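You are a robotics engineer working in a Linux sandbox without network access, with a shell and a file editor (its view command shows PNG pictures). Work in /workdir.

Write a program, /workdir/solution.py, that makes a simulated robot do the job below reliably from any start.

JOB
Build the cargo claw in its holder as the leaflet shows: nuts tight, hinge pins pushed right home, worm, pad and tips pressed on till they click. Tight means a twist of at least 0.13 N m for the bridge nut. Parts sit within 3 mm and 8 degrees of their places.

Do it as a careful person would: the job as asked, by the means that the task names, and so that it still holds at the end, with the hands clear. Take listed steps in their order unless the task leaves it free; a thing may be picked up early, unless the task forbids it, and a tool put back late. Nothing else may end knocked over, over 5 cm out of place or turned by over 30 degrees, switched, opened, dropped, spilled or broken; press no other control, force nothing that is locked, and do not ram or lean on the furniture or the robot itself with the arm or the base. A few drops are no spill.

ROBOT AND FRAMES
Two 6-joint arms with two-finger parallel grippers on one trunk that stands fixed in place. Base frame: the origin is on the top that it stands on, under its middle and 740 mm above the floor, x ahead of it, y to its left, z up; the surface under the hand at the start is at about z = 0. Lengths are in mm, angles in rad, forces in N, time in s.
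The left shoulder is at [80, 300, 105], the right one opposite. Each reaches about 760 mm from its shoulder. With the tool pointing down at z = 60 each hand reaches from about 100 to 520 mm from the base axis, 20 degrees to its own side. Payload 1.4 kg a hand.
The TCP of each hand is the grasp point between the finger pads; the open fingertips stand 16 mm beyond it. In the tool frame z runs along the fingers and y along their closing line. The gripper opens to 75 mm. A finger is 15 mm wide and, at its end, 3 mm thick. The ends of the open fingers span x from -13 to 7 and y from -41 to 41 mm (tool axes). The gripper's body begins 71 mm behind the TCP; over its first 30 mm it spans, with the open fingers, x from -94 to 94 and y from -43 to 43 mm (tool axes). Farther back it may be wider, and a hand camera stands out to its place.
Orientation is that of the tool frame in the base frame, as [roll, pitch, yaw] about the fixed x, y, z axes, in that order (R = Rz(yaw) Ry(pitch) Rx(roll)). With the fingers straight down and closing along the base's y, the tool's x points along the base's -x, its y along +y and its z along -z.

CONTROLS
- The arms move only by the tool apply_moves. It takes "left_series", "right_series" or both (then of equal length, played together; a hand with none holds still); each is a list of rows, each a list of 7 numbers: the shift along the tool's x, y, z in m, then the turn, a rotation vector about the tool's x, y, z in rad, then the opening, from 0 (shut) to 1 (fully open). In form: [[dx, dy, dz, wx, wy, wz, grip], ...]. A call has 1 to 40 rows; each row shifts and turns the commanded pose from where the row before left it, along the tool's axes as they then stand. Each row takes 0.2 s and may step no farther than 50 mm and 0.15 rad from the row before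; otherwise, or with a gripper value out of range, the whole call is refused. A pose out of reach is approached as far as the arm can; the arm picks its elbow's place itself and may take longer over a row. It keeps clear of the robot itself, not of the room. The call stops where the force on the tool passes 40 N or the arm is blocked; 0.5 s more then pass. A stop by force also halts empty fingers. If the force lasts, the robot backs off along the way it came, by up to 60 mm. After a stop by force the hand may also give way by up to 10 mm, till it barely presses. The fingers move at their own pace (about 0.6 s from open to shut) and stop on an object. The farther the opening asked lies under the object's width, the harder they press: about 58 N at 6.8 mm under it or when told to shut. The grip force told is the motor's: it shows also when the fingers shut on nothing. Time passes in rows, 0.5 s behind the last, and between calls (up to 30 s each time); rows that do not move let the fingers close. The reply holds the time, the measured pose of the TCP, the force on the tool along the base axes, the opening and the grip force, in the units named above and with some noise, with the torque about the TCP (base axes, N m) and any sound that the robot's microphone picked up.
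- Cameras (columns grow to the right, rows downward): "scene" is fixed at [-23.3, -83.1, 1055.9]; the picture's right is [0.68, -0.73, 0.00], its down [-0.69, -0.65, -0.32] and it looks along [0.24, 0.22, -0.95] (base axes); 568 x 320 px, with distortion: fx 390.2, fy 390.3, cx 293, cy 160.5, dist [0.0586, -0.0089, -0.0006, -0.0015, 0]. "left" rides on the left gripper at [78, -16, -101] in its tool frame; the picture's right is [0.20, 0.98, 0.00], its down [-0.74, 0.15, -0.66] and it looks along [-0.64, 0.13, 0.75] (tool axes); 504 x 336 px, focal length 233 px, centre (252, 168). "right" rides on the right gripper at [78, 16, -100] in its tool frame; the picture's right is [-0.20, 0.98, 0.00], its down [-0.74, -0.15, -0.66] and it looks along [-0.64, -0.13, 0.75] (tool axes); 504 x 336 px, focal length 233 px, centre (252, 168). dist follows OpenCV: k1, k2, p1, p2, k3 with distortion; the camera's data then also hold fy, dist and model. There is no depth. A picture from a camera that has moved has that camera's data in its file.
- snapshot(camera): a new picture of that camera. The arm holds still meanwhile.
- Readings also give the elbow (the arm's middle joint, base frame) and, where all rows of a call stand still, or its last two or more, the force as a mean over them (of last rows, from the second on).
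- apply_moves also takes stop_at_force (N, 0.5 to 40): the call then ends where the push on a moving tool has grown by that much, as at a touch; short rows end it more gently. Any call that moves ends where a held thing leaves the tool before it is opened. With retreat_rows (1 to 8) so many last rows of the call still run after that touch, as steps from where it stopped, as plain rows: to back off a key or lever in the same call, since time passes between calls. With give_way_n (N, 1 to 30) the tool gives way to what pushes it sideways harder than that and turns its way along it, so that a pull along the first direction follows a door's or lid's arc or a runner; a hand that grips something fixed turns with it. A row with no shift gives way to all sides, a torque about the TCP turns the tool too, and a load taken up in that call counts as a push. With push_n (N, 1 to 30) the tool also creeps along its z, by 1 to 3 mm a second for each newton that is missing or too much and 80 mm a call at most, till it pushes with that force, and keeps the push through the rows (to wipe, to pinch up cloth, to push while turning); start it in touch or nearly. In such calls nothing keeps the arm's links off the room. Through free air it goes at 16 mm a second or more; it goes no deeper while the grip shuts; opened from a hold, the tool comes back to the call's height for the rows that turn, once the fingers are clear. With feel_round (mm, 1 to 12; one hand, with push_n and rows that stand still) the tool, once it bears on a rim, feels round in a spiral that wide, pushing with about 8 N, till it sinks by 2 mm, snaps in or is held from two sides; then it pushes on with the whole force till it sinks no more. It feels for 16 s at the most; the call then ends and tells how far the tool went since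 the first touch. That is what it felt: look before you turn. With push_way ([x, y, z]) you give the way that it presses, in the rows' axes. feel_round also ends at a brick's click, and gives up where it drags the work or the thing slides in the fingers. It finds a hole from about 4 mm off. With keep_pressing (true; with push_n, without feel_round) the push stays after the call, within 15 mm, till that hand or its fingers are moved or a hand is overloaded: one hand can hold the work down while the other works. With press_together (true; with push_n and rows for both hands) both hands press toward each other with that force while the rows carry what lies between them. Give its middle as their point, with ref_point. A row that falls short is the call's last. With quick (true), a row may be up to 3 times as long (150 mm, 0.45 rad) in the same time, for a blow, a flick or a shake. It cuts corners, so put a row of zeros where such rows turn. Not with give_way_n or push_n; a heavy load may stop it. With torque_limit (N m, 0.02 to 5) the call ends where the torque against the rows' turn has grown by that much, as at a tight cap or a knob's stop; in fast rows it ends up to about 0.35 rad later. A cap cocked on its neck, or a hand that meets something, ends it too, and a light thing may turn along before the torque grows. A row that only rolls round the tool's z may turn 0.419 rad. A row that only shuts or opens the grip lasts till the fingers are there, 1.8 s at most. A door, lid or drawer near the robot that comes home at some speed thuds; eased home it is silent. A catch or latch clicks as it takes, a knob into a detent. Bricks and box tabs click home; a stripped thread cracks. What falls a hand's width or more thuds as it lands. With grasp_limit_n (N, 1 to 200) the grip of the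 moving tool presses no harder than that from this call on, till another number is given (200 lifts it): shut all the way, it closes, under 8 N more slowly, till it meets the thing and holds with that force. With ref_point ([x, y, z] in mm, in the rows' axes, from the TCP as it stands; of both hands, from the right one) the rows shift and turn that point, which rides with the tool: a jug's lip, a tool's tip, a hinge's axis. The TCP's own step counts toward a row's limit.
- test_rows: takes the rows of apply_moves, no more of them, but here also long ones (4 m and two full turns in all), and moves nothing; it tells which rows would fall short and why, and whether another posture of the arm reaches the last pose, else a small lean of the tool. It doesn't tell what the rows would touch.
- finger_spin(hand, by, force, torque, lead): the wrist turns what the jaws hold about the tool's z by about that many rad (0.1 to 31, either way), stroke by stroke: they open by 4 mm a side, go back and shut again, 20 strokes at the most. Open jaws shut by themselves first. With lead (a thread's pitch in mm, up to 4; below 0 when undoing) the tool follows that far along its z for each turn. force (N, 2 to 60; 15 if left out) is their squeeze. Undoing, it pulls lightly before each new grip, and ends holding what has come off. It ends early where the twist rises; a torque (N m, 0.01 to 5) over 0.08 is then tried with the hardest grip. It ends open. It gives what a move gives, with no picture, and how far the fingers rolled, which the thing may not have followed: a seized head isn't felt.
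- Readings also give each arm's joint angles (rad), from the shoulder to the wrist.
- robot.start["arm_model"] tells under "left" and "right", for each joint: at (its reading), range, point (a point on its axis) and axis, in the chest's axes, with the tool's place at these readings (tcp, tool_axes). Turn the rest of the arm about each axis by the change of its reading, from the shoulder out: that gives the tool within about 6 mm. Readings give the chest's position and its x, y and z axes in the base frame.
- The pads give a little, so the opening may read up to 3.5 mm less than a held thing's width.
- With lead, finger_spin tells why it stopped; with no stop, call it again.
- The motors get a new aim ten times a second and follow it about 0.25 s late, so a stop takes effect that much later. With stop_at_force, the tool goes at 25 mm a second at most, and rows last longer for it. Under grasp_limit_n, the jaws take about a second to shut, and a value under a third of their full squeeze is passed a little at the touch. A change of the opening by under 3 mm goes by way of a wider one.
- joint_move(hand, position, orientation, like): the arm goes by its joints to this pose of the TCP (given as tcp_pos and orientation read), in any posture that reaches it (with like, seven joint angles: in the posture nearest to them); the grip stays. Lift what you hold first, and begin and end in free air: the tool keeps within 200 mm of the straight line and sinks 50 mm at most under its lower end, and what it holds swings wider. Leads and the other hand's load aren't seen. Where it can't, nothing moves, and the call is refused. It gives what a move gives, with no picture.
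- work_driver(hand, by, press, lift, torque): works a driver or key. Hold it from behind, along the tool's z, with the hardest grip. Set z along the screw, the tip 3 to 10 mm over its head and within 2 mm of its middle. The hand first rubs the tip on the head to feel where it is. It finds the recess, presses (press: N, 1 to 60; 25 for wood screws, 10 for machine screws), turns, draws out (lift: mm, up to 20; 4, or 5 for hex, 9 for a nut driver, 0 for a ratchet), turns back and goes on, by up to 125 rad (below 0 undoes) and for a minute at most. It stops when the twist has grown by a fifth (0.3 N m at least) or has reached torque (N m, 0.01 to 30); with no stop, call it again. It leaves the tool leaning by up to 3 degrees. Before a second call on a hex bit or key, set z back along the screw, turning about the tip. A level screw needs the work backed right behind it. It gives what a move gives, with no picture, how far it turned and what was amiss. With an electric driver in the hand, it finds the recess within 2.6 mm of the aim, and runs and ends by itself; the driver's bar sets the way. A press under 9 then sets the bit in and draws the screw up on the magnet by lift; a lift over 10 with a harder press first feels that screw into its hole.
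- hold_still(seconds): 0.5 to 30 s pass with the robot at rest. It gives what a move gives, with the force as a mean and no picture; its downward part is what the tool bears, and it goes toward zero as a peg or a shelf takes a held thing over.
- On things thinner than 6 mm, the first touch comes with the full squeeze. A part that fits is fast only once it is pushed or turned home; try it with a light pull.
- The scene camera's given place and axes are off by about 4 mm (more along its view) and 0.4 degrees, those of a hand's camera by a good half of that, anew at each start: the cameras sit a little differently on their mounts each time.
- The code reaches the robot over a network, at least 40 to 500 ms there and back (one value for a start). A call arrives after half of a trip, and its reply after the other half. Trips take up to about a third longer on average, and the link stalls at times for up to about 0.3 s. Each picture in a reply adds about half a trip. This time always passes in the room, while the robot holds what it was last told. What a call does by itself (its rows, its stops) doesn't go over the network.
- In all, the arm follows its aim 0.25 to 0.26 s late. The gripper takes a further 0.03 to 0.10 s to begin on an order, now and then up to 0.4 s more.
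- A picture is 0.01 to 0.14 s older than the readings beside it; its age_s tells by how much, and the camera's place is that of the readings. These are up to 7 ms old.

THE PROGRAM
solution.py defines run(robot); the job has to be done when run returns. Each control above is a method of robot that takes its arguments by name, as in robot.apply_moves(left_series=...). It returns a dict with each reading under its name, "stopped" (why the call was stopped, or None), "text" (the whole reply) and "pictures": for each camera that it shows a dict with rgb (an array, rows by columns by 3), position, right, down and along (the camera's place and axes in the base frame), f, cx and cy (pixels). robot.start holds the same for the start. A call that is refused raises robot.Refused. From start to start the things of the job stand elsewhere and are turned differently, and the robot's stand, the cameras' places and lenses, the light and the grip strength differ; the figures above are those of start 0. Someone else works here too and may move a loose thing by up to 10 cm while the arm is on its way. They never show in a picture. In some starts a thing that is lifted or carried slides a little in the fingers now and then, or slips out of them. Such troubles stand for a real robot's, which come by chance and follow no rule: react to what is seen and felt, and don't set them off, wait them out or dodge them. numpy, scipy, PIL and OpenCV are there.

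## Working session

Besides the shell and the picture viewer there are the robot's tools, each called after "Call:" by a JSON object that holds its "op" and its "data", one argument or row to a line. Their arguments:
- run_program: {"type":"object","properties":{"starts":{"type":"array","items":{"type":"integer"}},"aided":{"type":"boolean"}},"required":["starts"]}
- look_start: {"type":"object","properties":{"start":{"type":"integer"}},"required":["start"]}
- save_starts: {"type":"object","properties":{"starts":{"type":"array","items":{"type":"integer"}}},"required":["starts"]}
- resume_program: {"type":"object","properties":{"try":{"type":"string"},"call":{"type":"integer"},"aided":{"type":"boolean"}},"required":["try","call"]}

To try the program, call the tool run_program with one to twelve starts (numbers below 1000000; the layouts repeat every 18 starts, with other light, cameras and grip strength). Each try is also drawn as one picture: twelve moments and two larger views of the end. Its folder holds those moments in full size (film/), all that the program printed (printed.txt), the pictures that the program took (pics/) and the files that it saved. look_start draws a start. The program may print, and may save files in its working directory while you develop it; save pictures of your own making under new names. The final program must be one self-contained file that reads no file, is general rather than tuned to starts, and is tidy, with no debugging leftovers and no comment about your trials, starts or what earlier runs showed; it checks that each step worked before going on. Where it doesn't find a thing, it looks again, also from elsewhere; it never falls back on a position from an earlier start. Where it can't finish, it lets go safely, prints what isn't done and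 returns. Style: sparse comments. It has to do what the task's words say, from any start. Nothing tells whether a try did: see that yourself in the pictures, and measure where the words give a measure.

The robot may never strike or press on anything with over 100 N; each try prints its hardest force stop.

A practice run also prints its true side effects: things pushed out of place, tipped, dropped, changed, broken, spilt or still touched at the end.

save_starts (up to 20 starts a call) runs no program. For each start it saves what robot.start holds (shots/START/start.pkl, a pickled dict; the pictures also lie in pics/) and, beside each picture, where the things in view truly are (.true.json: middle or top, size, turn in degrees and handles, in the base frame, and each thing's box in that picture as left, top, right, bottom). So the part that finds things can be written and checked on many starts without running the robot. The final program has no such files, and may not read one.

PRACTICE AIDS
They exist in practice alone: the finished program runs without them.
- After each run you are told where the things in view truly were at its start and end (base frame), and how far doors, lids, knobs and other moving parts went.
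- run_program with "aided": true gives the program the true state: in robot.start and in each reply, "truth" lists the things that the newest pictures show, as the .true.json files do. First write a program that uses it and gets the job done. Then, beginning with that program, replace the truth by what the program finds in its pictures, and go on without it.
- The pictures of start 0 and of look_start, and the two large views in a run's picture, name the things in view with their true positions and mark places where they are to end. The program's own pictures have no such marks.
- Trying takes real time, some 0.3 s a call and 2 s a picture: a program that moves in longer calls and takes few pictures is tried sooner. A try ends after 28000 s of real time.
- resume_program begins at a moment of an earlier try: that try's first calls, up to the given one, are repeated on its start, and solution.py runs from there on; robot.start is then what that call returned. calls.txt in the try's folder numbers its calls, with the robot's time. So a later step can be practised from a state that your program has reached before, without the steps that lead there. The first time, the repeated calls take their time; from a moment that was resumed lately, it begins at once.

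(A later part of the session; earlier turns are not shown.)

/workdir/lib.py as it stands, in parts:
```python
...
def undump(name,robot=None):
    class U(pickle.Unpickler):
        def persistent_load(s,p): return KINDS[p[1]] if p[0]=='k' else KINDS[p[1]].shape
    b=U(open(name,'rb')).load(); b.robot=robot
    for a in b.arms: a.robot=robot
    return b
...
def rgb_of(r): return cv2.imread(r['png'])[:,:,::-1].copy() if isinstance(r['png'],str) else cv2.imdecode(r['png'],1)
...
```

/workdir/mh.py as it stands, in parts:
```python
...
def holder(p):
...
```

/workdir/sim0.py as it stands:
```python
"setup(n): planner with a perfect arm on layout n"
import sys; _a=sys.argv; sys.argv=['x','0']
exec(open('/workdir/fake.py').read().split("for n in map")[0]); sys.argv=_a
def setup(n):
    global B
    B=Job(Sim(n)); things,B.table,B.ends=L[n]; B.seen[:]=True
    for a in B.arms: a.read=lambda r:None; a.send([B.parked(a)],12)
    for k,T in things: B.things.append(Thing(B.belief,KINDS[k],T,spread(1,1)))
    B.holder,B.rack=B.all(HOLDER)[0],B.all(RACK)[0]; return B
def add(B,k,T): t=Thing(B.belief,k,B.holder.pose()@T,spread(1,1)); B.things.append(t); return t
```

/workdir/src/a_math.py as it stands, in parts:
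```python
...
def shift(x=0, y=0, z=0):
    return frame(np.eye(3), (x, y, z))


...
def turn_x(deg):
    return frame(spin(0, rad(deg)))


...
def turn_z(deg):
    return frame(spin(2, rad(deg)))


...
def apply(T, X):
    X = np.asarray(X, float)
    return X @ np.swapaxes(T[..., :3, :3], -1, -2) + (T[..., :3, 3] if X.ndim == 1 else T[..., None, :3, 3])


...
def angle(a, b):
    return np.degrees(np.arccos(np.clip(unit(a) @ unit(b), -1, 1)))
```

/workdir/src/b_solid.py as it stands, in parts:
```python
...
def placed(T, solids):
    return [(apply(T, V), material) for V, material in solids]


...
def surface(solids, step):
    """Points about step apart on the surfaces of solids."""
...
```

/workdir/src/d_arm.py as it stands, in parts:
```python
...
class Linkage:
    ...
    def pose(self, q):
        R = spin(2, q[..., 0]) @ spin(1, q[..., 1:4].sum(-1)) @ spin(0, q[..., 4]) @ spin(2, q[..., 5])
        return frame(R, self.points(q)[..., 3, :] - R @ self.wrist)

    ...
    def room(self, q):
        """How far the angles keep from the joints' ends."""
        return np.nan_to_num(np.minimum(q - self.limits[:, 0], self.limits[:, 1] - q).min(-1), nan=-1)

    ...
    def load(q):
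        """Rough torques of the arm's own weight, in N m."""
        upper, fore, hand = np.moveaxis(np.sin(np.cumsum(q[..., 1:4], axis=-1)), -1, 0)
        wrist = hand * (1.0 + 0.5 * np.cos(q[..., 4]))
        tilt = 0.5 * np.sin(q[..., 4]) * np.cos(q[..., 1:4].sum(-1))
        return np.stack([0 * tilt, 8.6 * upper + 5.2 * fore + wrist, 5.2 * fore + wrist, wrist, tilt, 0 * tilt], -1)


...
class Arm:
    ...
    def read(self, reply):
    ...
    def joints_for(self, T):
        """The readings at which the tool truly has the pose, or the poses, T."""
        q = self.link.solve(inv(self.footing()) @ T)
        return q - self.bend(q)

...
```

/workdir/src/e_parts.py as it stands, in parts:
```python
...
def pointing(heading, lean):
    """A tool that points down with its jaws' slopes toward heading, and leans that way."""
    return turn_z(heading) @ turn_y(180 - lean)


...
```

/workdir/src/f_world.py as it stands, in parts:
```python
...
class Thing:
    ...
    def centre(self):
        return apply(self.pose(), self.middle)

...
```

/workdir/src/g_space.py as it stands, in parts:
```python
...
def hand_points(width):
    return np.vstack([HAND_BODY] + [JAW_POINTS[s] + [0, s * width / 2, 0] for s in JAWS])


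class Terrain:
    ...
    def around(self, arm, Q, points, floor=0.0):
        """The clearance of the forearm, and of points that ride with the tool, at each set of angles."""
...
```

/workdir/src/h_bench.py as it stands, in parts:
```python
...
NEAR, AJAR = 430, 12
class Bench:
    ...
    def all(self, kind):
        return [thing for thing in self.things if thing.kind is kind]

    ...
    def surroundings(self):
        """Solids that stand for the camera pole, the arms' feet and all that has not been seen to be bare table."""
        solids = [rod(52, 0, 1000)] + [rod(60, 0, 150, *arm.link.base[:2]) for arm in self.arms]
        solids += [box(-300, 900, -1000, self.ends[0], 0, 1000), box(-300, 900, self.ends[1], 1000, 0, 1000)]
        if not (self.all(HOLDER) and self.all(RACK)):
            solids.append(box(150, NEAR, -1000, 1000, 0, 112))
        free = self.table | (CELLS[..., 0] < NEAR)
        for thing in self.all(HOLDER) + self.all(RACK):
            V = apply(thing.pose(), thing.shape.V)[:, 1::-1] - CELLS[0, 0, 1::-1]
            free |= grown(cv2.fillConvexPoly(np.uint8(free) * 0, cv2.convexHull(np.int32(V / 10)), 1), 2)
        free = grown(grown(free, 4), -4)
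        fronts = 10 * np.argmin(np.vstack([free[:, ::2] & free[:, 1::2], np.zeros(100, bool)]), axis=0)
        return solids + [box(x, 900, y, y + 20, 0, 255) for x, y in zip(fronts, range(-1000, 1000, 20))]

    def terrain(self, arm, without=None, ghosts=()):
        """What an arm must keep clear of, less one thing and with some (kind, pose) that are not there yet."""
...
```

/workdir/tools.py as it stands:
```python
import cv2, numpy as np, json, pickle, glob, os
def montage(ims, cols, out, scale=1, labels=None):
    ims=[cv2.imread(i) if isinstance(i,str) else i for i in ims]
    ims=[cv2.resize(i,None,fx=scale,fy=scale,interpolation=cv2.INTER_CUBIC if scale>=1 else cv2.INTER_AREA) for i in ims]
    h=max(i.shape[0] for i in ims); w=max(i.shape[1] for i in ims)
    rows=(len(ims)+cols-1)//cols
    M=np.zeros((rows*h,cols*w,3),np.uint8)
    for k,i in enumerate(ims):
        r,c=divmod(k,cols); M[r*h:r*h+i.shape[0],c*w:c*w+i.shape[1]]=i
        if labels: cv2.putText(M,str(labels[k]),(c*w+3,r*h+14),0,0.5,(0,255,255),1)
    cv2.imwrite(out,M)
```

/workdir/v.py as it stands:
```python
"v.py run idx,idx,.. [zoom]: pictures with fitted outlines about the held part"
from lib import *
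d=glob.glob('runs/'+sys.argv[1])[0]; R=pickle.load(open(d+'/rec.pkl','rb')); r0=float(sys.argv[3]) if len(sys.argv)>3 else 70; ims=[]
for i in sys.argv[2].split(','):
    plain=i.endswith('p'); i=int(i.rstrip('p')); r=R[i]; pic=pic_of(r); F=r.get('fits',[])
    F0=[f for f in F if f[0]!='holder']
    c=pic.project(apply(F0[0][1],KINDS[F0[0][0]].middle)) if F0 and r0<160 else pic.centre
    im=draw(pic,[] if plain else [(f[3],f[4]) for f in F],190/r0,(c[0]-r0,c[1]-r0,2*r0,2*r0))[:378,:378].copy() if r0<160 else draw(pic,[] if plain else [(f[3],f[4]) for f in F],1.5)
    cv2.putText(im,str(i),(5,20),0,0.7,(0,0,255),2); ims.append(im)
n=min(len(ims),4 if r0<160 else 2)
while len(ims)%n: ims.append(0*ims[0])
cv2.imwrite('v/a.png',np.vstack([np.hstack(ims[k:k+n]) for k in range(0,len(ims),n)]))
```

```bash
cd /workdir && tail -22 runs/013_start13/log.txt | cut -c1-200; grep -A16 "STROKE 19" runs/013_start13/log.txt | cut -c1-120 | head -16
```

```text
   twist 22 -19.0 [0.07 0.02 0.06] [ 0.2 -1.4 -1.3] 14.4
   twist 24 -20.9 [0.05 0.02 0.05] [-0.8 -1.8  0.3] 13.5
   twist 26 -22.8 [0.06 0.   0.08] [-0.2 -0.8 -3.3] 13.0
   twist 28 -24.6 [0.06 0.06 0.1 ] [-1.  -2.  -0.4] 13.4
   regrip (np.float64(5.292301104221235), array([-2.19,  1.79,  0.  ])) [-0.7 -1.3 -0.2] 16.3 15.2
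    #33 holder:0.77/2.7 nut:0.84/1.2 
  released nut True [ 1.01 -0.02 -0.15  0.5  -0.41  0.  ] [{'centre': [299.0, 33.0, 95.0], 'yaw': -95.0, 'foot_top_z': [88.0, 102.0]}]
CHECKPOINT 713 1103.9 cpu 11
  travel right [10.0, 5.0]
    #35 nut:0.82/4.1 
    #36 nut:0.39/3.1! 
Traceback (most recent call last):
  File "solution.py", line 45, in run
    try: job(b)
         ~~~^^^
  File "solution.py", line 9, in job
    move=b.plan(nut,seat); arm=move.arm; b.pick(move)
                                         ~~~~~~^^^^^^
  File "/workdir/src/j_hand.py", line 68, in pick
    raise Setback(f"the {part.kind.name} was lost from sight")
lib.Setback: the nut was lost from sight
 [[], []]
STROKE 19 1010.7 False (np.float64(0.5211974850062812), array([-0.11, -0.02,  0.  ])) [-0.8  0.4  0.6] [ 0.02  0.02 -0.0
    #30 nut:0.76/1.3 holder:0.71/2.6 bush:0.00/0.0! bridge:0.81/1.1 worm:0.84/2.5 servo:0.58/2.8 [2.67 0.32 9.57]
   seen (np.float64(0.30550506799139293), array([-0.33,  0.4 ,  0.  ])) [{'centre': [299.0, 33.0, 95.0], 'yaw': -92.0, '
   twist 0 0.2 [0.02 0.13 0.02] [1.5 2.  3. ] 15.1
   twist 2 -0.4 [0.03 0.09 0.15] [ 0.8  0.5 -0.4] 14.9
   twist 4 -2.3 [-0.02  0.07  0.11] [-0.3  0.4 -1.6] 14.6
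   twist 6 -4.2 [0.04 0.03 0.13] [ 0.3 -0.7 -0.9] 14.6
   twist 8 -6.6 [0.02 0.05 0.13] [ 0.7 -0.9 -0.8] 15.0
   twist 10 -8.3 [0.1  0.05 0.1 ] [-0.7 -1.9 -0.5] 15.0
   twist 12 -10.7 [-0.01  0.02  0.07] [ 0.1 -0.6 -0.9] 15.3
   twist 14 -12.6 [0.06 0.05 0.08] [-0.3 -0.9 -1.7] 15.6
   twist 16 -14.6 [0.05 0.   0.06] [ 0.1 -2.6  0.8] 15.2
   twist 18 -16.6 [0.06 0.03 0.07] [-1.  -2.  -0.3] 15.1
   twist 20 -18.5 [0.02 0.   0.12] [-1.  -1.6 -0.4] 14.9
   twist 22 -20.3 [0.1  0.03 0.12] [ 0.1 -2.4 -0.1] 14.6
   twist 24 -22.5 [0.06 0.03 0.1 ] [-0.7 -1.3 -0.1] 15.4
```

```bash
cd /workdir && python - <<'E'
from lib import *
R=pickle.load(open('runs/013_start13/rec.pkl','rb'))
for i in (33,34,35,36): print(i,R[i]['clock'],[(t['centre'],t['foot_top_z']) for t in R[i]['truth'] if 'nut' in t['name']],R[i]['C'][:3,3],R[i]['w'])
E
python v.py 013_start13 34p,35,36p,30 170
```

```text
33 1103.9 [([299.0, 33.0, 95.0], [88.0, 102.0]), ([249.0, -264.0, 7.0], [0.0, 14.0])] [361.64 -51.08 201.29] [12.0, 22.1]
34 1111.3 [([299.0, 33.0, 95.0], [88.0, 102.0]), ([249.0, -264.0, 7.0], [0.0, 14.0])] [ 223.22 -365.2   106.83] [12.0, 31.2]
35 1115.1 [([299.0, 33.0, 95.0], [88.0, 102.0]), ([249.0, -263.0, 7.0], [0.0, 15.0])] [ 225.5  -365.46   97.07] [12.0, 31.2]
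36 1118.8 [([299.0, 33.0, 95.0], [88.0, 102.0]), ([254.0, -261.0, 9.0], [-3.0, 21.0])] [ 227.77 -364.62   91.93] [12.0, 31.2]
```

View /workdir/v/a.png

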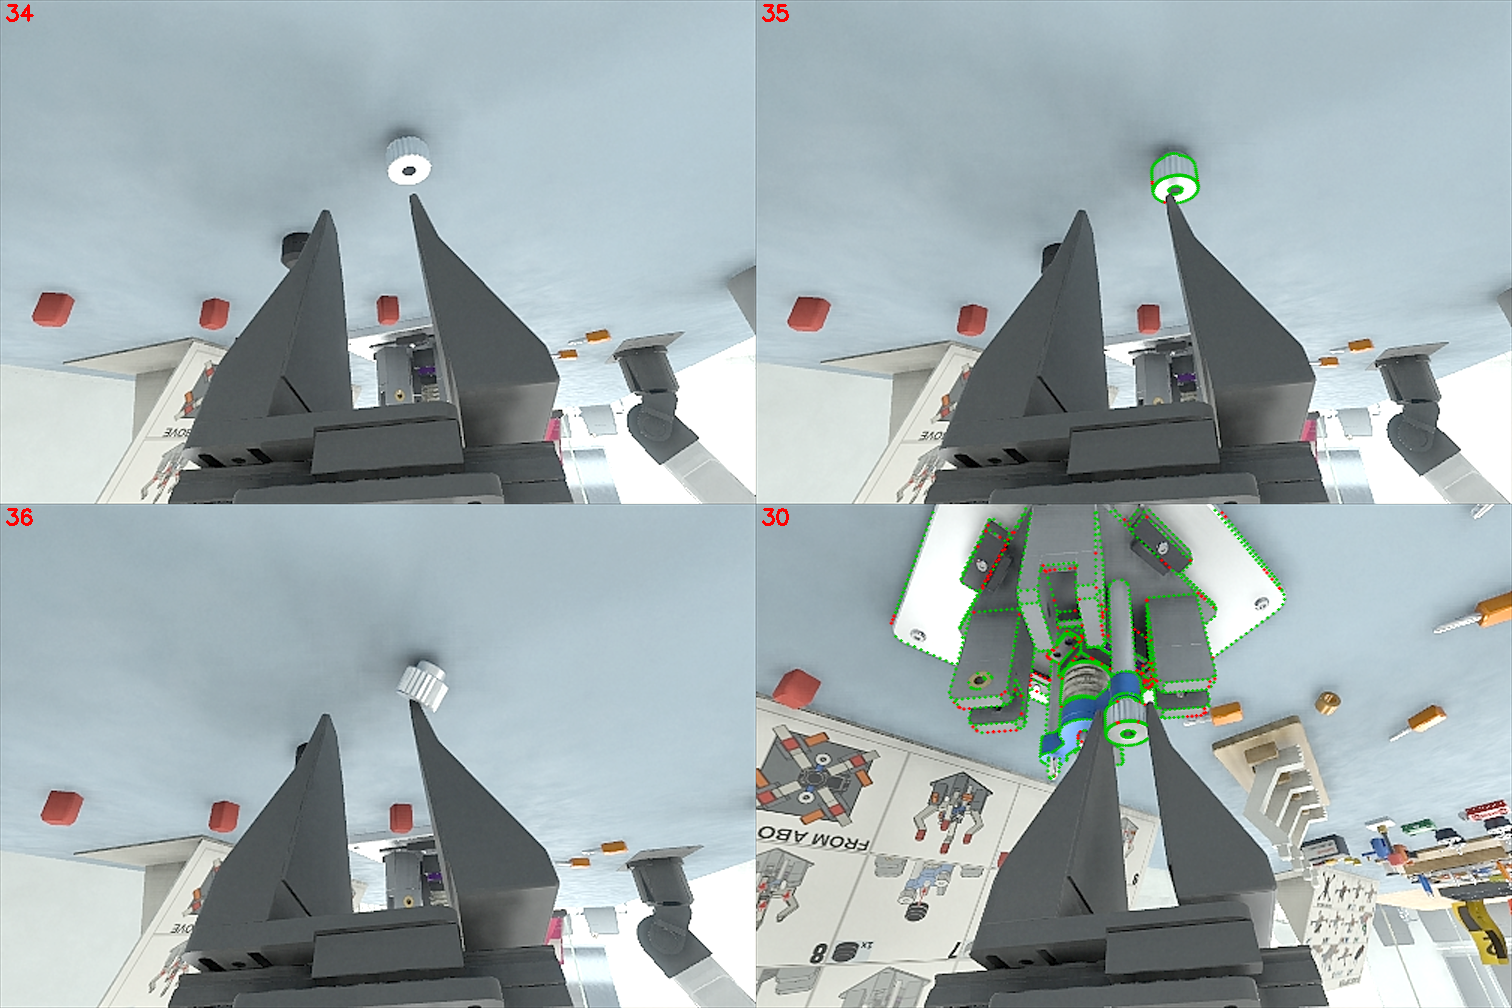

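```bash
cd /workdir && python - <<'E'
from lib import *
for f in ('011_start13/bench397.pkl','013_start13/bench713.pkl','013_start13/end.pkl'):
    b=undump('runs/'+f); a=b.arms[1]; x=b.belief.x; sd=np.sqrt(np.diag(b.belief.P))
    print(f); 
    for k in ('mount','stand'): print(' ',k,x[getattr(a,k)]*[1,1,1,57,57,57],sd[getattr(a,k)]*[1,1,1,57,57,57])
    for k in ('offset','play','sag'): print(' ',k,x[getattr(a,k)]*1000)
    for n in b.all(NUT): print('  nut',n.pose()[:3,3],n.pose()[:3,2],x[n.block],sd[n.block])
R=pickle.load(open('runs/013_start13/rec.pkl','rb'))
for i in (35,36):
    r=R[i]; print(r['lens']@r['fits'][0][1], r['q'][1])
E
```

```text
011_start13/bench397.pkl
  mount [ 1.64 -1.81  2.84 -0.11 -0.04  0.07] [0.18 0.13 0.16 0.05 0.08 0.07]
  stand [ 4.52 -5.15 -0.31 -0.5  -0.62 -0.  ] [1.06 0.88 0.87 0.1  0.11 0.06]
  offset [-13.98  -6.68  13.47   4.9  -47.87  41.34]
  play [-2.73 -0.98 -1.02 -0.43 -1.73 -0.73]
  sag [ 0.    0.69  0.33  5.27 10.44  0.  ]
  nut [ 372.85 -226.99    0.  ] [0. 0. 1.] [-2.52 -0.43  0.   -0.    0.   -0.  ] [0.92 0.65 0.01 0.   0.   0.  ]
  nut [ 247.72 -263.08   -0.  ] [-0.  0.  1.] [-0.81  1.58 -0.   -0.   -0.    0.  ] [1.   0.78 0.01 0.   0.   0.  ]
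013_start13/bench713.pkl
  mount [ 1.66 -1.76  2.73 -0.11  0.01 -0.07] [0.17 0.12 0.14 0.03 0.07 0.06]
  stand [ 4.16 -5.11  1.22 -0.53 -0.79 -0.  ] [1.02 0.85 0.73 0.09 0.1  0.06]
  offset [-15.08  -4.1   18.54  -2.6  -49.24  44.78]
  play [-2.71 -0.77 -0.94 -0.53 -1.46 -0.35]
  sag [ 0.    0.78  0.4   6.33 10.82  0.  ]
  nut [297.71  33.68  88.15] [ 0.01 -0.    1.  ] [ 1.01 -0.02 -0.15  0.01 -0.01  0.  ] [0.65 0.29 0.65 0.02 0.02 0.  ]
  nut [ 247.27 -263.06   -0.  ] [-0.  0.  1.] [-1.26  1.6  -0.   -0.   -0.    0.  ] [0.97 0.77 0.01 0.   0.   0.  ]
013_start13/end.pkl
  mount [ 1.61 -1.79  2.71 -0.11  0.03 -0.08] [0.17 0.11 0.14 0.03 0.07 0.06]
  stand [ 3.72 -5.14  1.74 -0.49 -0.8  -0.  ] [1.   0.85 0.7  0.08 0.09 0.06]
  offset [-15.32  -0.04  18.25  -3.52 -49.07  45.03]
  play [-2.73 -0.77 -0.95 -0.59 -1.46 -0.38]
  sag [ 0.    0.61  0.34  6.14 10.63  0.  ]
  nut [297.64  33.82  88.16] [ 0.01 -0.    1.  ] [ 1.01 -0.03 -0.15  0.01 -0.01  0.  ] [0.65 0.29 0.65 0.02 0.02 0.  ]
  nut [ 246.77 -263.26   -0.  ] [0. 0. 1.] [-1.76  1.41 -0.   -0.    0.    0.  ] [0.93 0.65 0.01 0.   0.   0.  ]
[[-0.18 -0.91 -0.36 10.94]
 [-0.98  0.21 -0.05 20.55]
 [ 0.12  0.34 -0.93 29.15]
 [ 0.    0.    0.    1.  ]] [ 0.13 -0.26  2.17  1.08 -0.29 -1.27]
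[[-0.18 -0.91 -0.38 13.5 ]
 [-0.97  0.22 -0.06 26.3 ]
 [ 0.13  0.36 -0.92 24.83]
 [ 0.    0.    0.    1.  ]] [ 0.12 -0.26  2.18  1.04 -0.3  -1.27]
```

```bash
cd /workdir && cat > q.py <<'E'
from sim0 import *
leans=range(-40,61,10)
for n in (0,1,2,3,4,5,7,13):
    B=setup(n); add(B,BRIDGE,shift(z=77)); H=B.holder.pose()
    for t in B.all(FINGER)+B.all(PIN): B.things.remove(t)
    for x in (-STUD,STUD): add(B,NUT,shift(x,0,88.3))
    for c in CLEVISES: add(B,FINGER,c@shift(HINGE[0],0,51.6))
    TE=[B.terrain(a) for a in B.arms]
    for k,c in enumerate(CLEVISES):
        W=H@c@shift(HINGE[0],-12.9,HINGE[2])@turn_z(90); t=''
        for a,te in zip(B.arms,TE):
            for hd in (0,180):
                s=''
                for ln in leans:
                    best='.'
                    for roll,ch in ((0,'0'),(5,'5'),(10,'a'),(20,'b'),(30,'c')):
                        G=np.array([turn_x(sg*roll)@shift(x,0,3.8)@pointing(hd,ln)@shift(*-PINCH) for x in (-9,-14,-19) for sg in (1,-1)])
                        ok=np.ones(len(G),bool)
                        for back,w in ((0,17),(15,12),(28,12)):
                            Q=a.joints_for(W@shift(-back)@G); ok&=a.link.room(Q)>0.05
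                            ok[ok]=te.around(a,Q[ok],hand_points(w))>=2.5
                        if ok.any(): best=ch; break
                    s+=best
                t+='  %s%d %s'%(a.name[0],hd,s)
        print('%2d %4d k%d'%(n,H[1,3],k),t)
E
python q.py
```

```text
 0  133 k0   l0 ...........  l180 ...........  r0 ...........  r180 ...........
 0  133 k1   l0 ...........  l180 caa555.....  r0 ...........  r180 ...........
 0  133 k2   l0 ........a00  l180 ...........  r0 ...........  r180 ..ba5a.....
 0  133 k3   l0 .........0.  l180 aaa555.....  r0 ........a00  r180 ...........
 1 -367 k0   l0 ...........  l180 ...........  r0 ...........  r180 ...........
 1 -367 k1   l0 ...........  l180 ...........  r0 ...........  r180 .aa555.....
 1 -367 k2   l0 ...........  l180 ...........  r0 ..........5  r180 ...........
 1 -367 k3   l0 ...........  l180 ...........  r0 .......ba00  r180 aaa555.....
 2 -168 k0   l0 ...........  l180 ...........  r0 ...........  r180 ...........
 2 -168 k1   l0 ........a..  l180 baa555.....  r0 ...........  r180 ...555.....
 2 -168 k2   l0 ........a00  l180 ...........  r0 ........a..  r180 aaa55a.....
 2 -168 k3   l0 ...........  l180 ...........  r0 .......ba00  r180 ...........
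 3  -17 k0   l0 ...........  l180 ....aa.....  r0 ...........  r180 ...55......
 3  -17 k1   l0 .......ba0.  l180 aaa555.....  r0 ...........  r180 ....55.....
 3  -17 k2   l0 ........a00  l180 ...........  r0 ...........  r180 .aa55a.....
 3  -17 k3   l0 ...........  l180 .....5.....  r0 .......ba0.  r180 ...........
 4   83 k0   l0 ...........  l180 ...........  r0 ...........  r180 ...........
 4   83 k1   l0 ...........  l180 baa555.....  r0 ...........  r180 ...........
 4   83 k2   l0 ........a00  l180 ...........  r0 ...........  r180 .ba55a.....
 4   83 k3   l0 ...........  l180 ...555.....  r0 .......ba00  r180 ...........
 5  -18 k0   l0 ...........  l180 ...........  r0 ...........  r180 ...........
 5  -18 k1   l0 ........a..  l180 baa555.....  r0 ...........  r180 .....5.....
 5  -18 k2   l0 ........a00  l180 ...........  r0 ...........  r180 aaa55a.....
 5  -18 k3   l0 ...........  l180 ...........  r0 .......ba00  r180 ...........
 7  -73 k0   l0 ...........  l180 ...........  r0 ...........  r180 ...........
 7  -73 k1   l0 ........a..  l180 baa555.....  r0 ...........  r180 ....55.....
 7  -73 k2   l0 ........a00  l180 ...........  r0 ...........  r180 aaa55a.....
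 7  -73 k3   l0 ...........  l180 ...........  r0 .......ba00  r180 ...........
13   32 k0   l0 ...........  l180 .....a.....  r0 ...........  r180 ...........
13   32 k1   l0 ...........  l180 aaa555.....  r0 ...........  r180 ...........
13   32 k2   l0 ........a00  l180 ...........  r0 ...........  r180 aaa55a.....
13   32 k3   l0 ...........  l180 ....55.....  r0 .......ba00  r180 ...........
```

```bash
cd /workdir && python - <<'E'
from lib import *
R=pickle.load(open('runs/011_start13/rec.pkl','rb'))
for i,r in enumerate(R[:34]): print(i,r['h'][0],r['C'][:3,3].round(),r['C'][:3,2].round(2),end=' | ')
ims=[cv2.resize(cv2.imread(R[i]['png']),None,fx=0.62,fy=0.62) for i in range(0,20)]
for i,m in enumerate(ims): cv2.putText(m,str(i),(5,20),0,0.7,(0,0,255),2)
cv2.imwrite('v/a.png',np.vstack([np.hstack(ims[k:k+4]) for k in range(0,20,4)]))
E
```

```text
0 l [159. 299. 331.] [ 0.95  0.28 -0.15] | 1 l [153. 301. 332.] [ 0.95  0.29 -0.16] | 2 l [153. 300. 333.] [ 0.94  0.29 -0.16] | 3 r [ 157. -295.  332.] [ 0.95 -0.27 -0.17] | 4 r [ 160. -295.  330.] [ 0.95 -0.27 -0.18] | 5 r [ 160. -294.  330.] [ 0.95 -0.27 -0.17] | 6 r [261.  -7. 301.] [ 0.21 -0.17 -0.96] | 7 r [321. -91. 305.] [-0.02 -0.2  -0.98] | 8 r [ 319. -162.  305.] [-0.02 -0.19 -0.98] | 9 r [224. 186. 310.] [ 0.17 -0.11 -0.98] | 10 r [258. 206. 266.] [ 0.4   0.15 -0.9 ] | 11 l [394. 294. 305.] [-0.13  0.42 -0.9 ] | 12 l [328.  85. 243.] [-0.03 -0.07 -1.  ] | 13 l [251. -41. 293.] [ 0.32  0.44 -0.84] | 14 l [270. 130. 221.] [ 0.44 -0.46 -0.77] | 15 r [296. -21. 233.] [ 0.21  0.08 -0.98] | 16 r [256. 104. 288.] [ 0.31 -0.43 -0.85] | 17 r [368. -82. 200.] [-0.32  0.67 -0.66] | 18 r [253. 214. 279.] [ 0.42  0.17 -0.89] | 19 r [ 399. -154.  289.] [-0.05 -0.5  -0.86] | 20 l [136. 189.  84.] [ 0.5  -0.86 -0.07] | 21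 l [154.  76. 280.] [ 0.2   0.17 -0.97] | 22 l [138. 191.  83.] [ 0.5  -0.86 -0.09] | 23 l [137. 186.  59.] [ 0.5  -0.86 -0.1 ] | 24 l [139. 185.  58.] [ 0.51 -0.86 -0.09] | 25 l [139. 185.  58.] [ 0.5  -0.86 -0.08] | 26 l [139. 185.  58.] [ 0.5  -0.86 -0.09] | 27 l [137. 187.  80.] [ 0.5  -0.86 -0.09] | 28 l [313. 176. 140.] [ 0.11 -0.99 -0.09] | 29 l [313. 176.  94.] [ 0.11 -0.99 -0.09] | 30 l [315. 178.  93.] [ 0.11 -0.99 -0.08] | 31 l [317. 177.  93.] [ 0.1  -0.99 -0.08] | 32 l [316. 178.  93.] [ 0.1  -0.99 -0.08] | 33 l [317. 177.  90.] [ 0.1  -0.99 -0.08] | 
```

View /workdir/v/a.png

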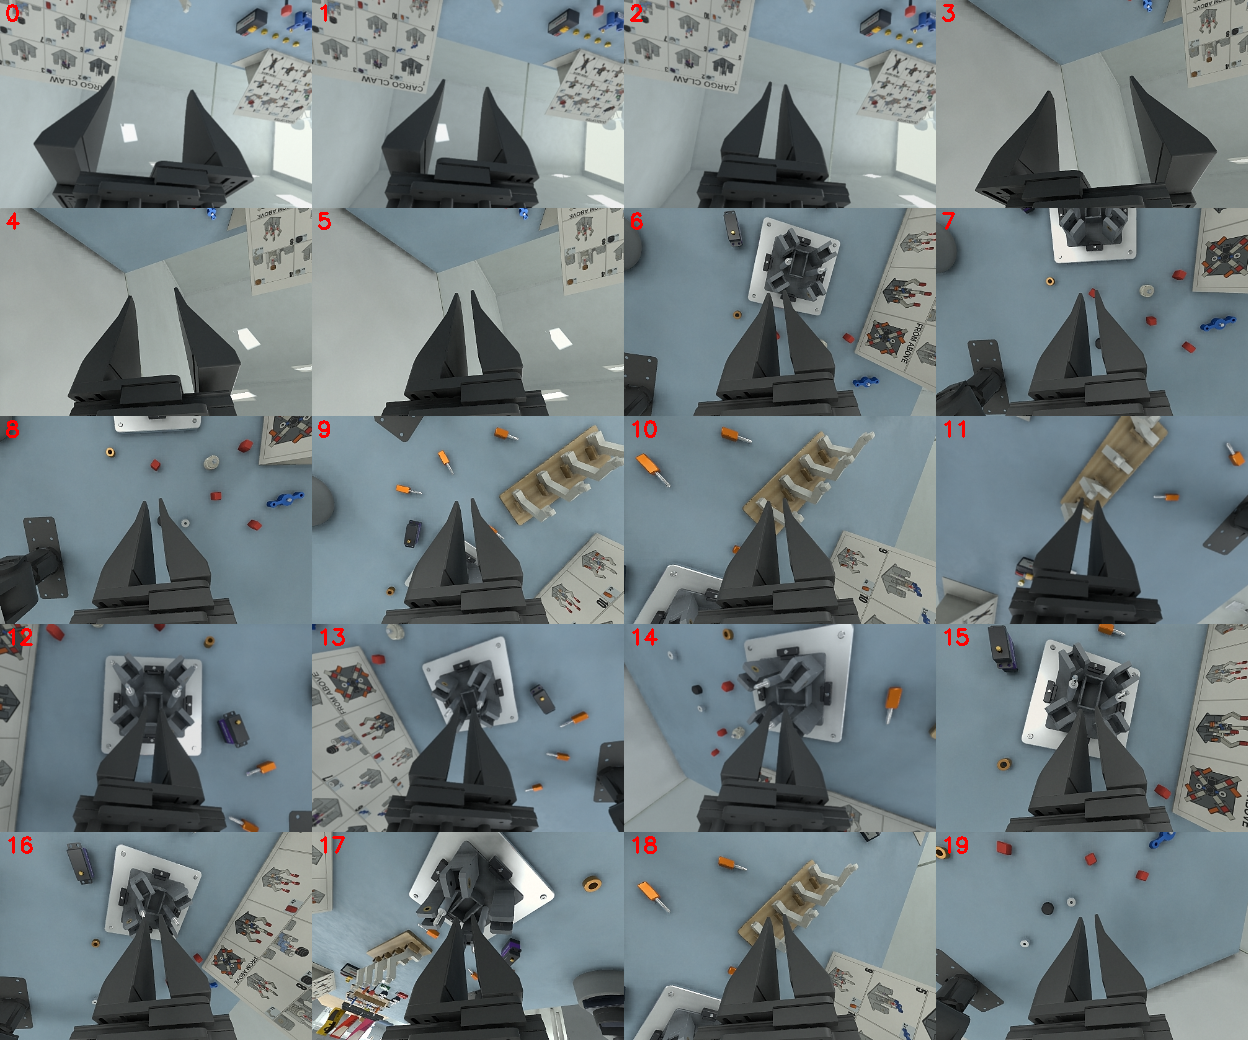

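```bash
cd /workdir && cat > q.py <<'E'
from lib import *
for run in ('011_start13','011_start0','011_start1','010_start3','010_start8','010_start11'):
    R=pickle.load(open(f'runs/{run}/rec.pkl','rb'))[:30]; sift=cv2.SIFT_create(); F=[]
    for r in R:
        g=cv2.resize(cv2.cvtColor(rgb_of(r),cv2.COLOR_RGB2GRAY),None,fx=2,fy=2); k,d=sift.detectAndCompute(g,None)
        uv=np.array([p.pt for p in k])/2; D=np.c_[(uv-r['c'])/r['f'],np.ones(len(uv))]@r['C'][:3,:3].T; F.append((D/norm(D,axis=1)[:,None],d,r['C'][:3,3]))
    X=[]
    for i in range(len(R)):
        for j in range(i):
            if norm(F[i][2]-F[j][2])<90: continue
            for m,n in cv2.BFMatcher().knnMatch(F[i][1],F[j][1],k=2):
                if m.distance<0.65*n.distance:
                    a,b=F[i][0][m.queryIdx],F[j][0][m.trainIdx]; t=np.linalg.lstsq(np.c_[a,-b],F[j][2]-F[i][2],rcond=None)[0]
                    p,q=F[i][2]+t[0]*a,F[j][2]+t[1]*b
                    if t.min()>100 and norm(p-q)<12 and angle(a,b)>10 and 430<p[0]<800 and p[2]>25 and abs(p[1]-undump.__dict__.setdefault(run,undump(f'runs/{run}/bench.pkl').holder.pose()[1,3]))<260: X.append((p+q)/2)
    X=np.array(X); best=None; rng=np.random.default_rng(0)
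    if len(X)<10: print(run,len(X)); continue
    for _ in range(500):
        s=X[rng.choice(len(X),3,replace=False)]; c=np.linalg.lstsq(np.c_[np.ones(3),s[:,1:]],s[:,0],rcond=None)[0]; ok=abs(np.c_[np.ones(len(X)),X[:,1:]]@c-X[:,0])<8
        if best is None or ok.sum()>best.sum(): best=ok
    Y=X[best]; hy=undump.__dict__[run]; c=np.linalg.lstsq(np.c_[np.ones(len(Y)),Y[:,1]-hy,Y[:,2]],Y[:,0],rcond=None)[0]
    print(run,len(X),len(Y),'x=%.0f %+.2f dy %+.2f z'%tuple(c),'dy',(Y[:,1].min()-hy).round(),(Y[:,1].max()-hy).round(),'z',Y[:,2].min().round(),Y[:,2].max().round())
E
python q.py
```

```text
011_start13 871 471 x=503 -0.19 dy +0.58 z dy -193.0 40.0 z 26.0 233.0
011_start0 1081 721 x=461 -0.03 dy +0.56 z dy -203.0 177.0 z 24.0 165.0
011_start1 873 678 x=521 -0.01 dy +0.57 z dy -152.0 204.0 z 24.0 153.0
010_start3 3906 2288 x=462 +0.02 dy +0.58 z dy -198.0 183.0 z 25.0 161.0
010_start8 3859 2280 x=536 +0.06 dy +0.62 z dy -106.0 260.0 z 23.0 157.0
010_start11 1213 820 x=527 -0.11 dy +0.56 z dy -231.0 162.0 z 25.0 123.0
```

```bash
cd /workdir && python - <<'E'
p='src/h_bench.py'; s=open(p).read()
s=s.replace('''        return solids + [box(x, 900, y, y + 20, 0, 255) for x, y in zip(fronts, range(-1000, 1000, 20))]
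''','''        for x, y in zip(fronts, range(-1000, 1000, 20)):
            # Behind the holder stands the leaflet, which leans back.
            leans = any(abs(y - holder.centre()[1]) < 220 for holder in self.all(HOLDER))
            solids += [box(x + 0.5 * z, 900, y, y + 20, 0, z + 35) for z in range(0, 221, 20)] if leans else [box(x, 900, y, y + 20, 0, 255)]
        return solids
''')
s=s.replace('''            solids.append(box(150, NEAR, -1000, 1000, 0, 112))
''','''            solids.append(box(150, NEAR, -1000, 1000, 0, 112))
        elif len(self.all(FINGER)) < FINGER.count:
            solids.append(apply(self.all(RACK)[0].pose(), box(-36, 36, -98, 98, 0, 112)))
''')
open(p,'w').write(s)
E
git status >/dev/null 2>&1 || (git init -q . && printf 'runs\nshots\nv\npics\nstart0\n*.pkl\n__pycache__\n' > .gitignore); git add -A >/dev/null; git commit -qm wip
cat > p1.py <<'E'
from sim0 import *
leans=range(-40,61,10)
for n in (0,1,2,3,4,5,7,13):
    B=setup(n); add(B,BRIDGE,shift(z=77)); H=B.holder.pose()
    for t in B.all(FINGER)+B.all(PIN): B.things.remove(t)
    for x in (-STUD,STUD): add(B,NUT,shift(x,0,88.3))
    for c in CLEVISES: add(B,FINGER,c@shift(HINGE[0],0,51.6))
    TE=[B.terrain(a) for a in B.arms]
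    for k,c in enumerate(CLEVISES):
        W=H@c@shift(HINGE[0],-12.9,HINGE[2])@turn_z(90); t=''
        for a,te in zip(B.arms,TE):
            for hd in (0,180):
                s=''
                for ln in leans:
                    best='.'
                    for roll,ch in ((0,'0'),(5,'5'),(10,'a'),(20,'b'),(30,'c')):
                        G=np.array([turn_x(sg*roll)@shift(x,0,3.8)@pointing(hd,ln)@shift(*-PINCH) for x in (-9,-14,-19) for sg in (1,-1)])
                        ok=np.ones(len(G),bool)
                        for back,w in ((0,17),(15,12),(28,12)):
                            Q=a.joints_for(W@shift(-back)@G); ok&=a.link.room(Q)>0.05
                            ok[ok]=te.around(a,Q[ok],hand_points(w))>=2.5
                        if ok.any(): best=ch; break
                    s+=best
                t+='  %s%d %s'%(a.name[0],hd,s)
        if k in(0,1): print('%2d %4d k%d'%(n,H[1,3],k),t)
E
python p1.py
```

```text
 0  133 k0   l0 ...........  l180 ....5a.....  r0 ...........  r180 ...........
 0  133 k1   l0 ...........  l180 aaa555.....  r0 ...........  r180 ...........
 1 -367 k0   l0 ...........  l180 ...........  r0 ...........  r180 ...55a.....
 1 -367 k1   l0 ...........  l180 ...........  r0 ...........  r180 .aa555.....
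 2 -168 k0   l0 ...........  l180 ...........  r0 ...........  r180 ...55a.....
 2 -168 k1   l0 ........a00  l180 aaa555.....  r0 ...........  r180 ...555.....
 3  -17 k0   l0 ...........  l180 ....aa.....  r0 ...........  r180 ...55......
 3  -17 k1   l0 .......ba0.  l180 aaa555.....  r0 ...........  r180 ....55.....
 4   83 k0   l0 ...........  l180 ....5a.....  r0 ...........  r180 ...........
 4   83 k1   l0 ...........  l180 aaa555.....  r0 ...........  r180 ...........
 5  -18 k0   l0 ...........  l180 .....a.....  r0 ...........  r180 ...........
 5  -18 k1   l0 ........a..  l180 aaa555.....  r0 ...........  r180 .....5.....
 7  -73 k0   l0 ...........  l180 ...........  r0 ...........  r180 ...55......
 7  -73 k1   l0 ........a0.  l180 aaa555.....  r0 ...........  r180 ....55.....
13   32 k0   l0 ...........  l180 .....a.....  r0 ...........  r180 ...........
13   32 k1   l0 ...........  l180 aaa555.....  r0 ...........  r180 ...........bash: git: command not found
bash: git: command not found
bash: git: command not found
```

```bash
cd /workdir && cat > p2.py <<'E'
from sim0 import *
from scipy.spatial import cKDTree
BODY=surface([(box(-94, 6, -43, 43, -84, -71), "jaw"), (rod(33, -205, -78, -44), "jaw"),(box(70, 102, -33, 33, -125, -93), "jaw"), (box(-16, 80, -22, 22, -138, -116), "jaw")], 4)
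def hp(w): return np.vstack([BODY]+[JAW_POINTS[s]+[0,s*w/2,0] for s in JAWS])
for n in (0,4,13,5,7,2):
    B=setup(n); H=B.holder.pose()
    S=[(apply(H@c@shift(HINGE[0],0,51.6),V),m) for c in CLEVISES for V,m in FINGER.shape.solids+placed(shift(5,0,91),[])]
    tree=cKDTree(surface(S,1.5))
    for k in (0,1,2,3):
      W=H@CLEVISES[k]@shift(HINGE[0],-12.9,HINGE[2])@turn_z(90); res=[]
      for a in B.arms:
        for hd in (0,180):
          for ln in np.arange(-20,60,2.5):
            for roll in (-6.5,-4,0,4,6.5):
              for x in (-14,-19,-22):
                G=turn_x(roll)@shift(x,0,3.8)@pointing(hd,ln)@shift(*-PINCH)
                room=a.link.room(a.joints_for(np.array([W@shift(-b)@G for b in (0,27)]))).min()
                if room>0.03:
                    c=min(tree.query(apply(W@shift(-b)@G,hp(w)),distance_upper_bound=12)[0].min() for b,w in ((0,16),(25,12)))
                    res.append((min(c,12),room,a.name,hd,ln,roll,x))
      res.sort(key=lambda r:-min(r[0]/60,r[1]))
      print(n,int(H[1,3]),'k%d'%k,' | '.join('c%.1f r%.2f %s %d ln%.0f ro%.1f x%d'%r for r in res[:1]+[r for r in res if r[2:4]!=res[0][2:4]][:1]))
E
time python p2.py
```

```text
0 133 k0 c9.1 r0.33 left 180 ln5 ro6.5 x-14
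0 133 k1 c9.2 r0.50 left 180 ln-2 ro6.5 x-22 | c0.5 r0.38 right 180 ln32 ro-4.0 x-22
0 133 k2 c12.0 r0.52 left 0 ln38 ro6.5 x-22 | c9.1 r0.25 right 180 ln5 ro6.5 x-14
0 133 k3 c12.0 r1.16 right 0 ln38 ro6.5 x-22 | c9.2 r0.23 left 180 ln-2 ro6.5 x-22
4 83 k0 c9.1 r0.34 left 180 ln8 ro6.5 x-19 | c0.8 r0.05 right 180 ln-8 ro-4.0 x-22
4 83 k1 c9.2 r0.52 left 180 ln-2 ro6.5 x-22 | c0.9 r0.04 left 0 ln25 ro0.0 x-22
4 83 k2 c12.0 r0.62 left 0 ln38 ro6.5 x-22 | c9.2 r0.32 right 180 ln-2 ro6.5 x-22
4 83 k3 c12.0 r1.00 right 0 ln38 ro6.5 x-22 | c9.1 r0.15 left 180 ln5 ro6.5 x-14
13 32 k0 c9.1 r0.21 left 180 ln5 ro6.5 x-14 | c2.5 r0.04 right 0 ln40 ro-4.0 x-22
13 32 k1 c9.4 r0.52 left 180 ln-2 ro6.5 x-22 | c7.0 r0.10 left 0 ln30 ro6.5 x-22
13 32 k2 c12.0 r0.75 left 0 ln38 ro6.5 x-22 | c9.3 r0.26 right 180 ln-20 ro6.5 x-22
13 32 k3 c12.0 r0.86 right 0 ln38 ro6.5 x-22 | c5.2 r0.13 left 180 ln8 ro4.0 x-14
5 -18 k0 c8.9 r0.21 left 180 ln10 ro6.5 x-22 | c5.2 r0.09 right 180 ln8 ro4.0 x-14
5 -18 k1 c11.1 r0.19 left 0 ln35 ro6.5 x-22 | c9.2 r0.51 left 180 ln-2 ro6.5 x-22
5 -18 k2 c12.0 r0.92 left 0 ln38 ro6.5 x-22 | c9.2 r0.50 right 180 ln-2 ro6.5 x-22
5 -18 k3 c12.0 r0.76 right 0 ln38 ro6.5 x-22 | c1.0 r0.09 left 180 ln8 ro0.0 x-19
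7 -73 k0 c9.0 r0.15 right 180 ln10 ro6.5 x-22 | c2.8 r0.05 left 180 ln15 ro4.0 x-22
7 -73 k1 c12.0 r0.31 left 0 ln38 ro6.5 x-22 | c9.2 r0.47 left 180 ln-2 ro6.5 x-22
7 -73 k2 c12.0 r1.08 left 0 ln38 ro6.5 x-22 | c9.2 r0.54 right 180 ln-2 ro6.5 x-22
7 -73 k3 c12.0 r0.70 right 0 ln38 ro6.5 x-22 | c0.5 r0.14 left 180 ln12 ro-6.5 x-19
2 -168 k0 c9.2 r0.17 right 180 ln-2 ro6.5 x-22 | c0.6 r0.05 right 0 ln18 ro6.5 x-19
2 -168 k1 c12.0 r0.38 left 0 ln38 ro6.5 x-22 | c9.3 r0.39 left 180 ln-20 ro6.5 x-22
2 -168 k2 c12.0 r0.90 left 0 ln38 ro6.5 x-22 | c12.0 r0.23 right 0 ln38 ro6.5 x-22
2 -168 k3 c12.0 r0.70 right 0 ln38 ro6.5 x-22
real	2m22.020s
user	2m22.023s
sys	0m0.081s
```

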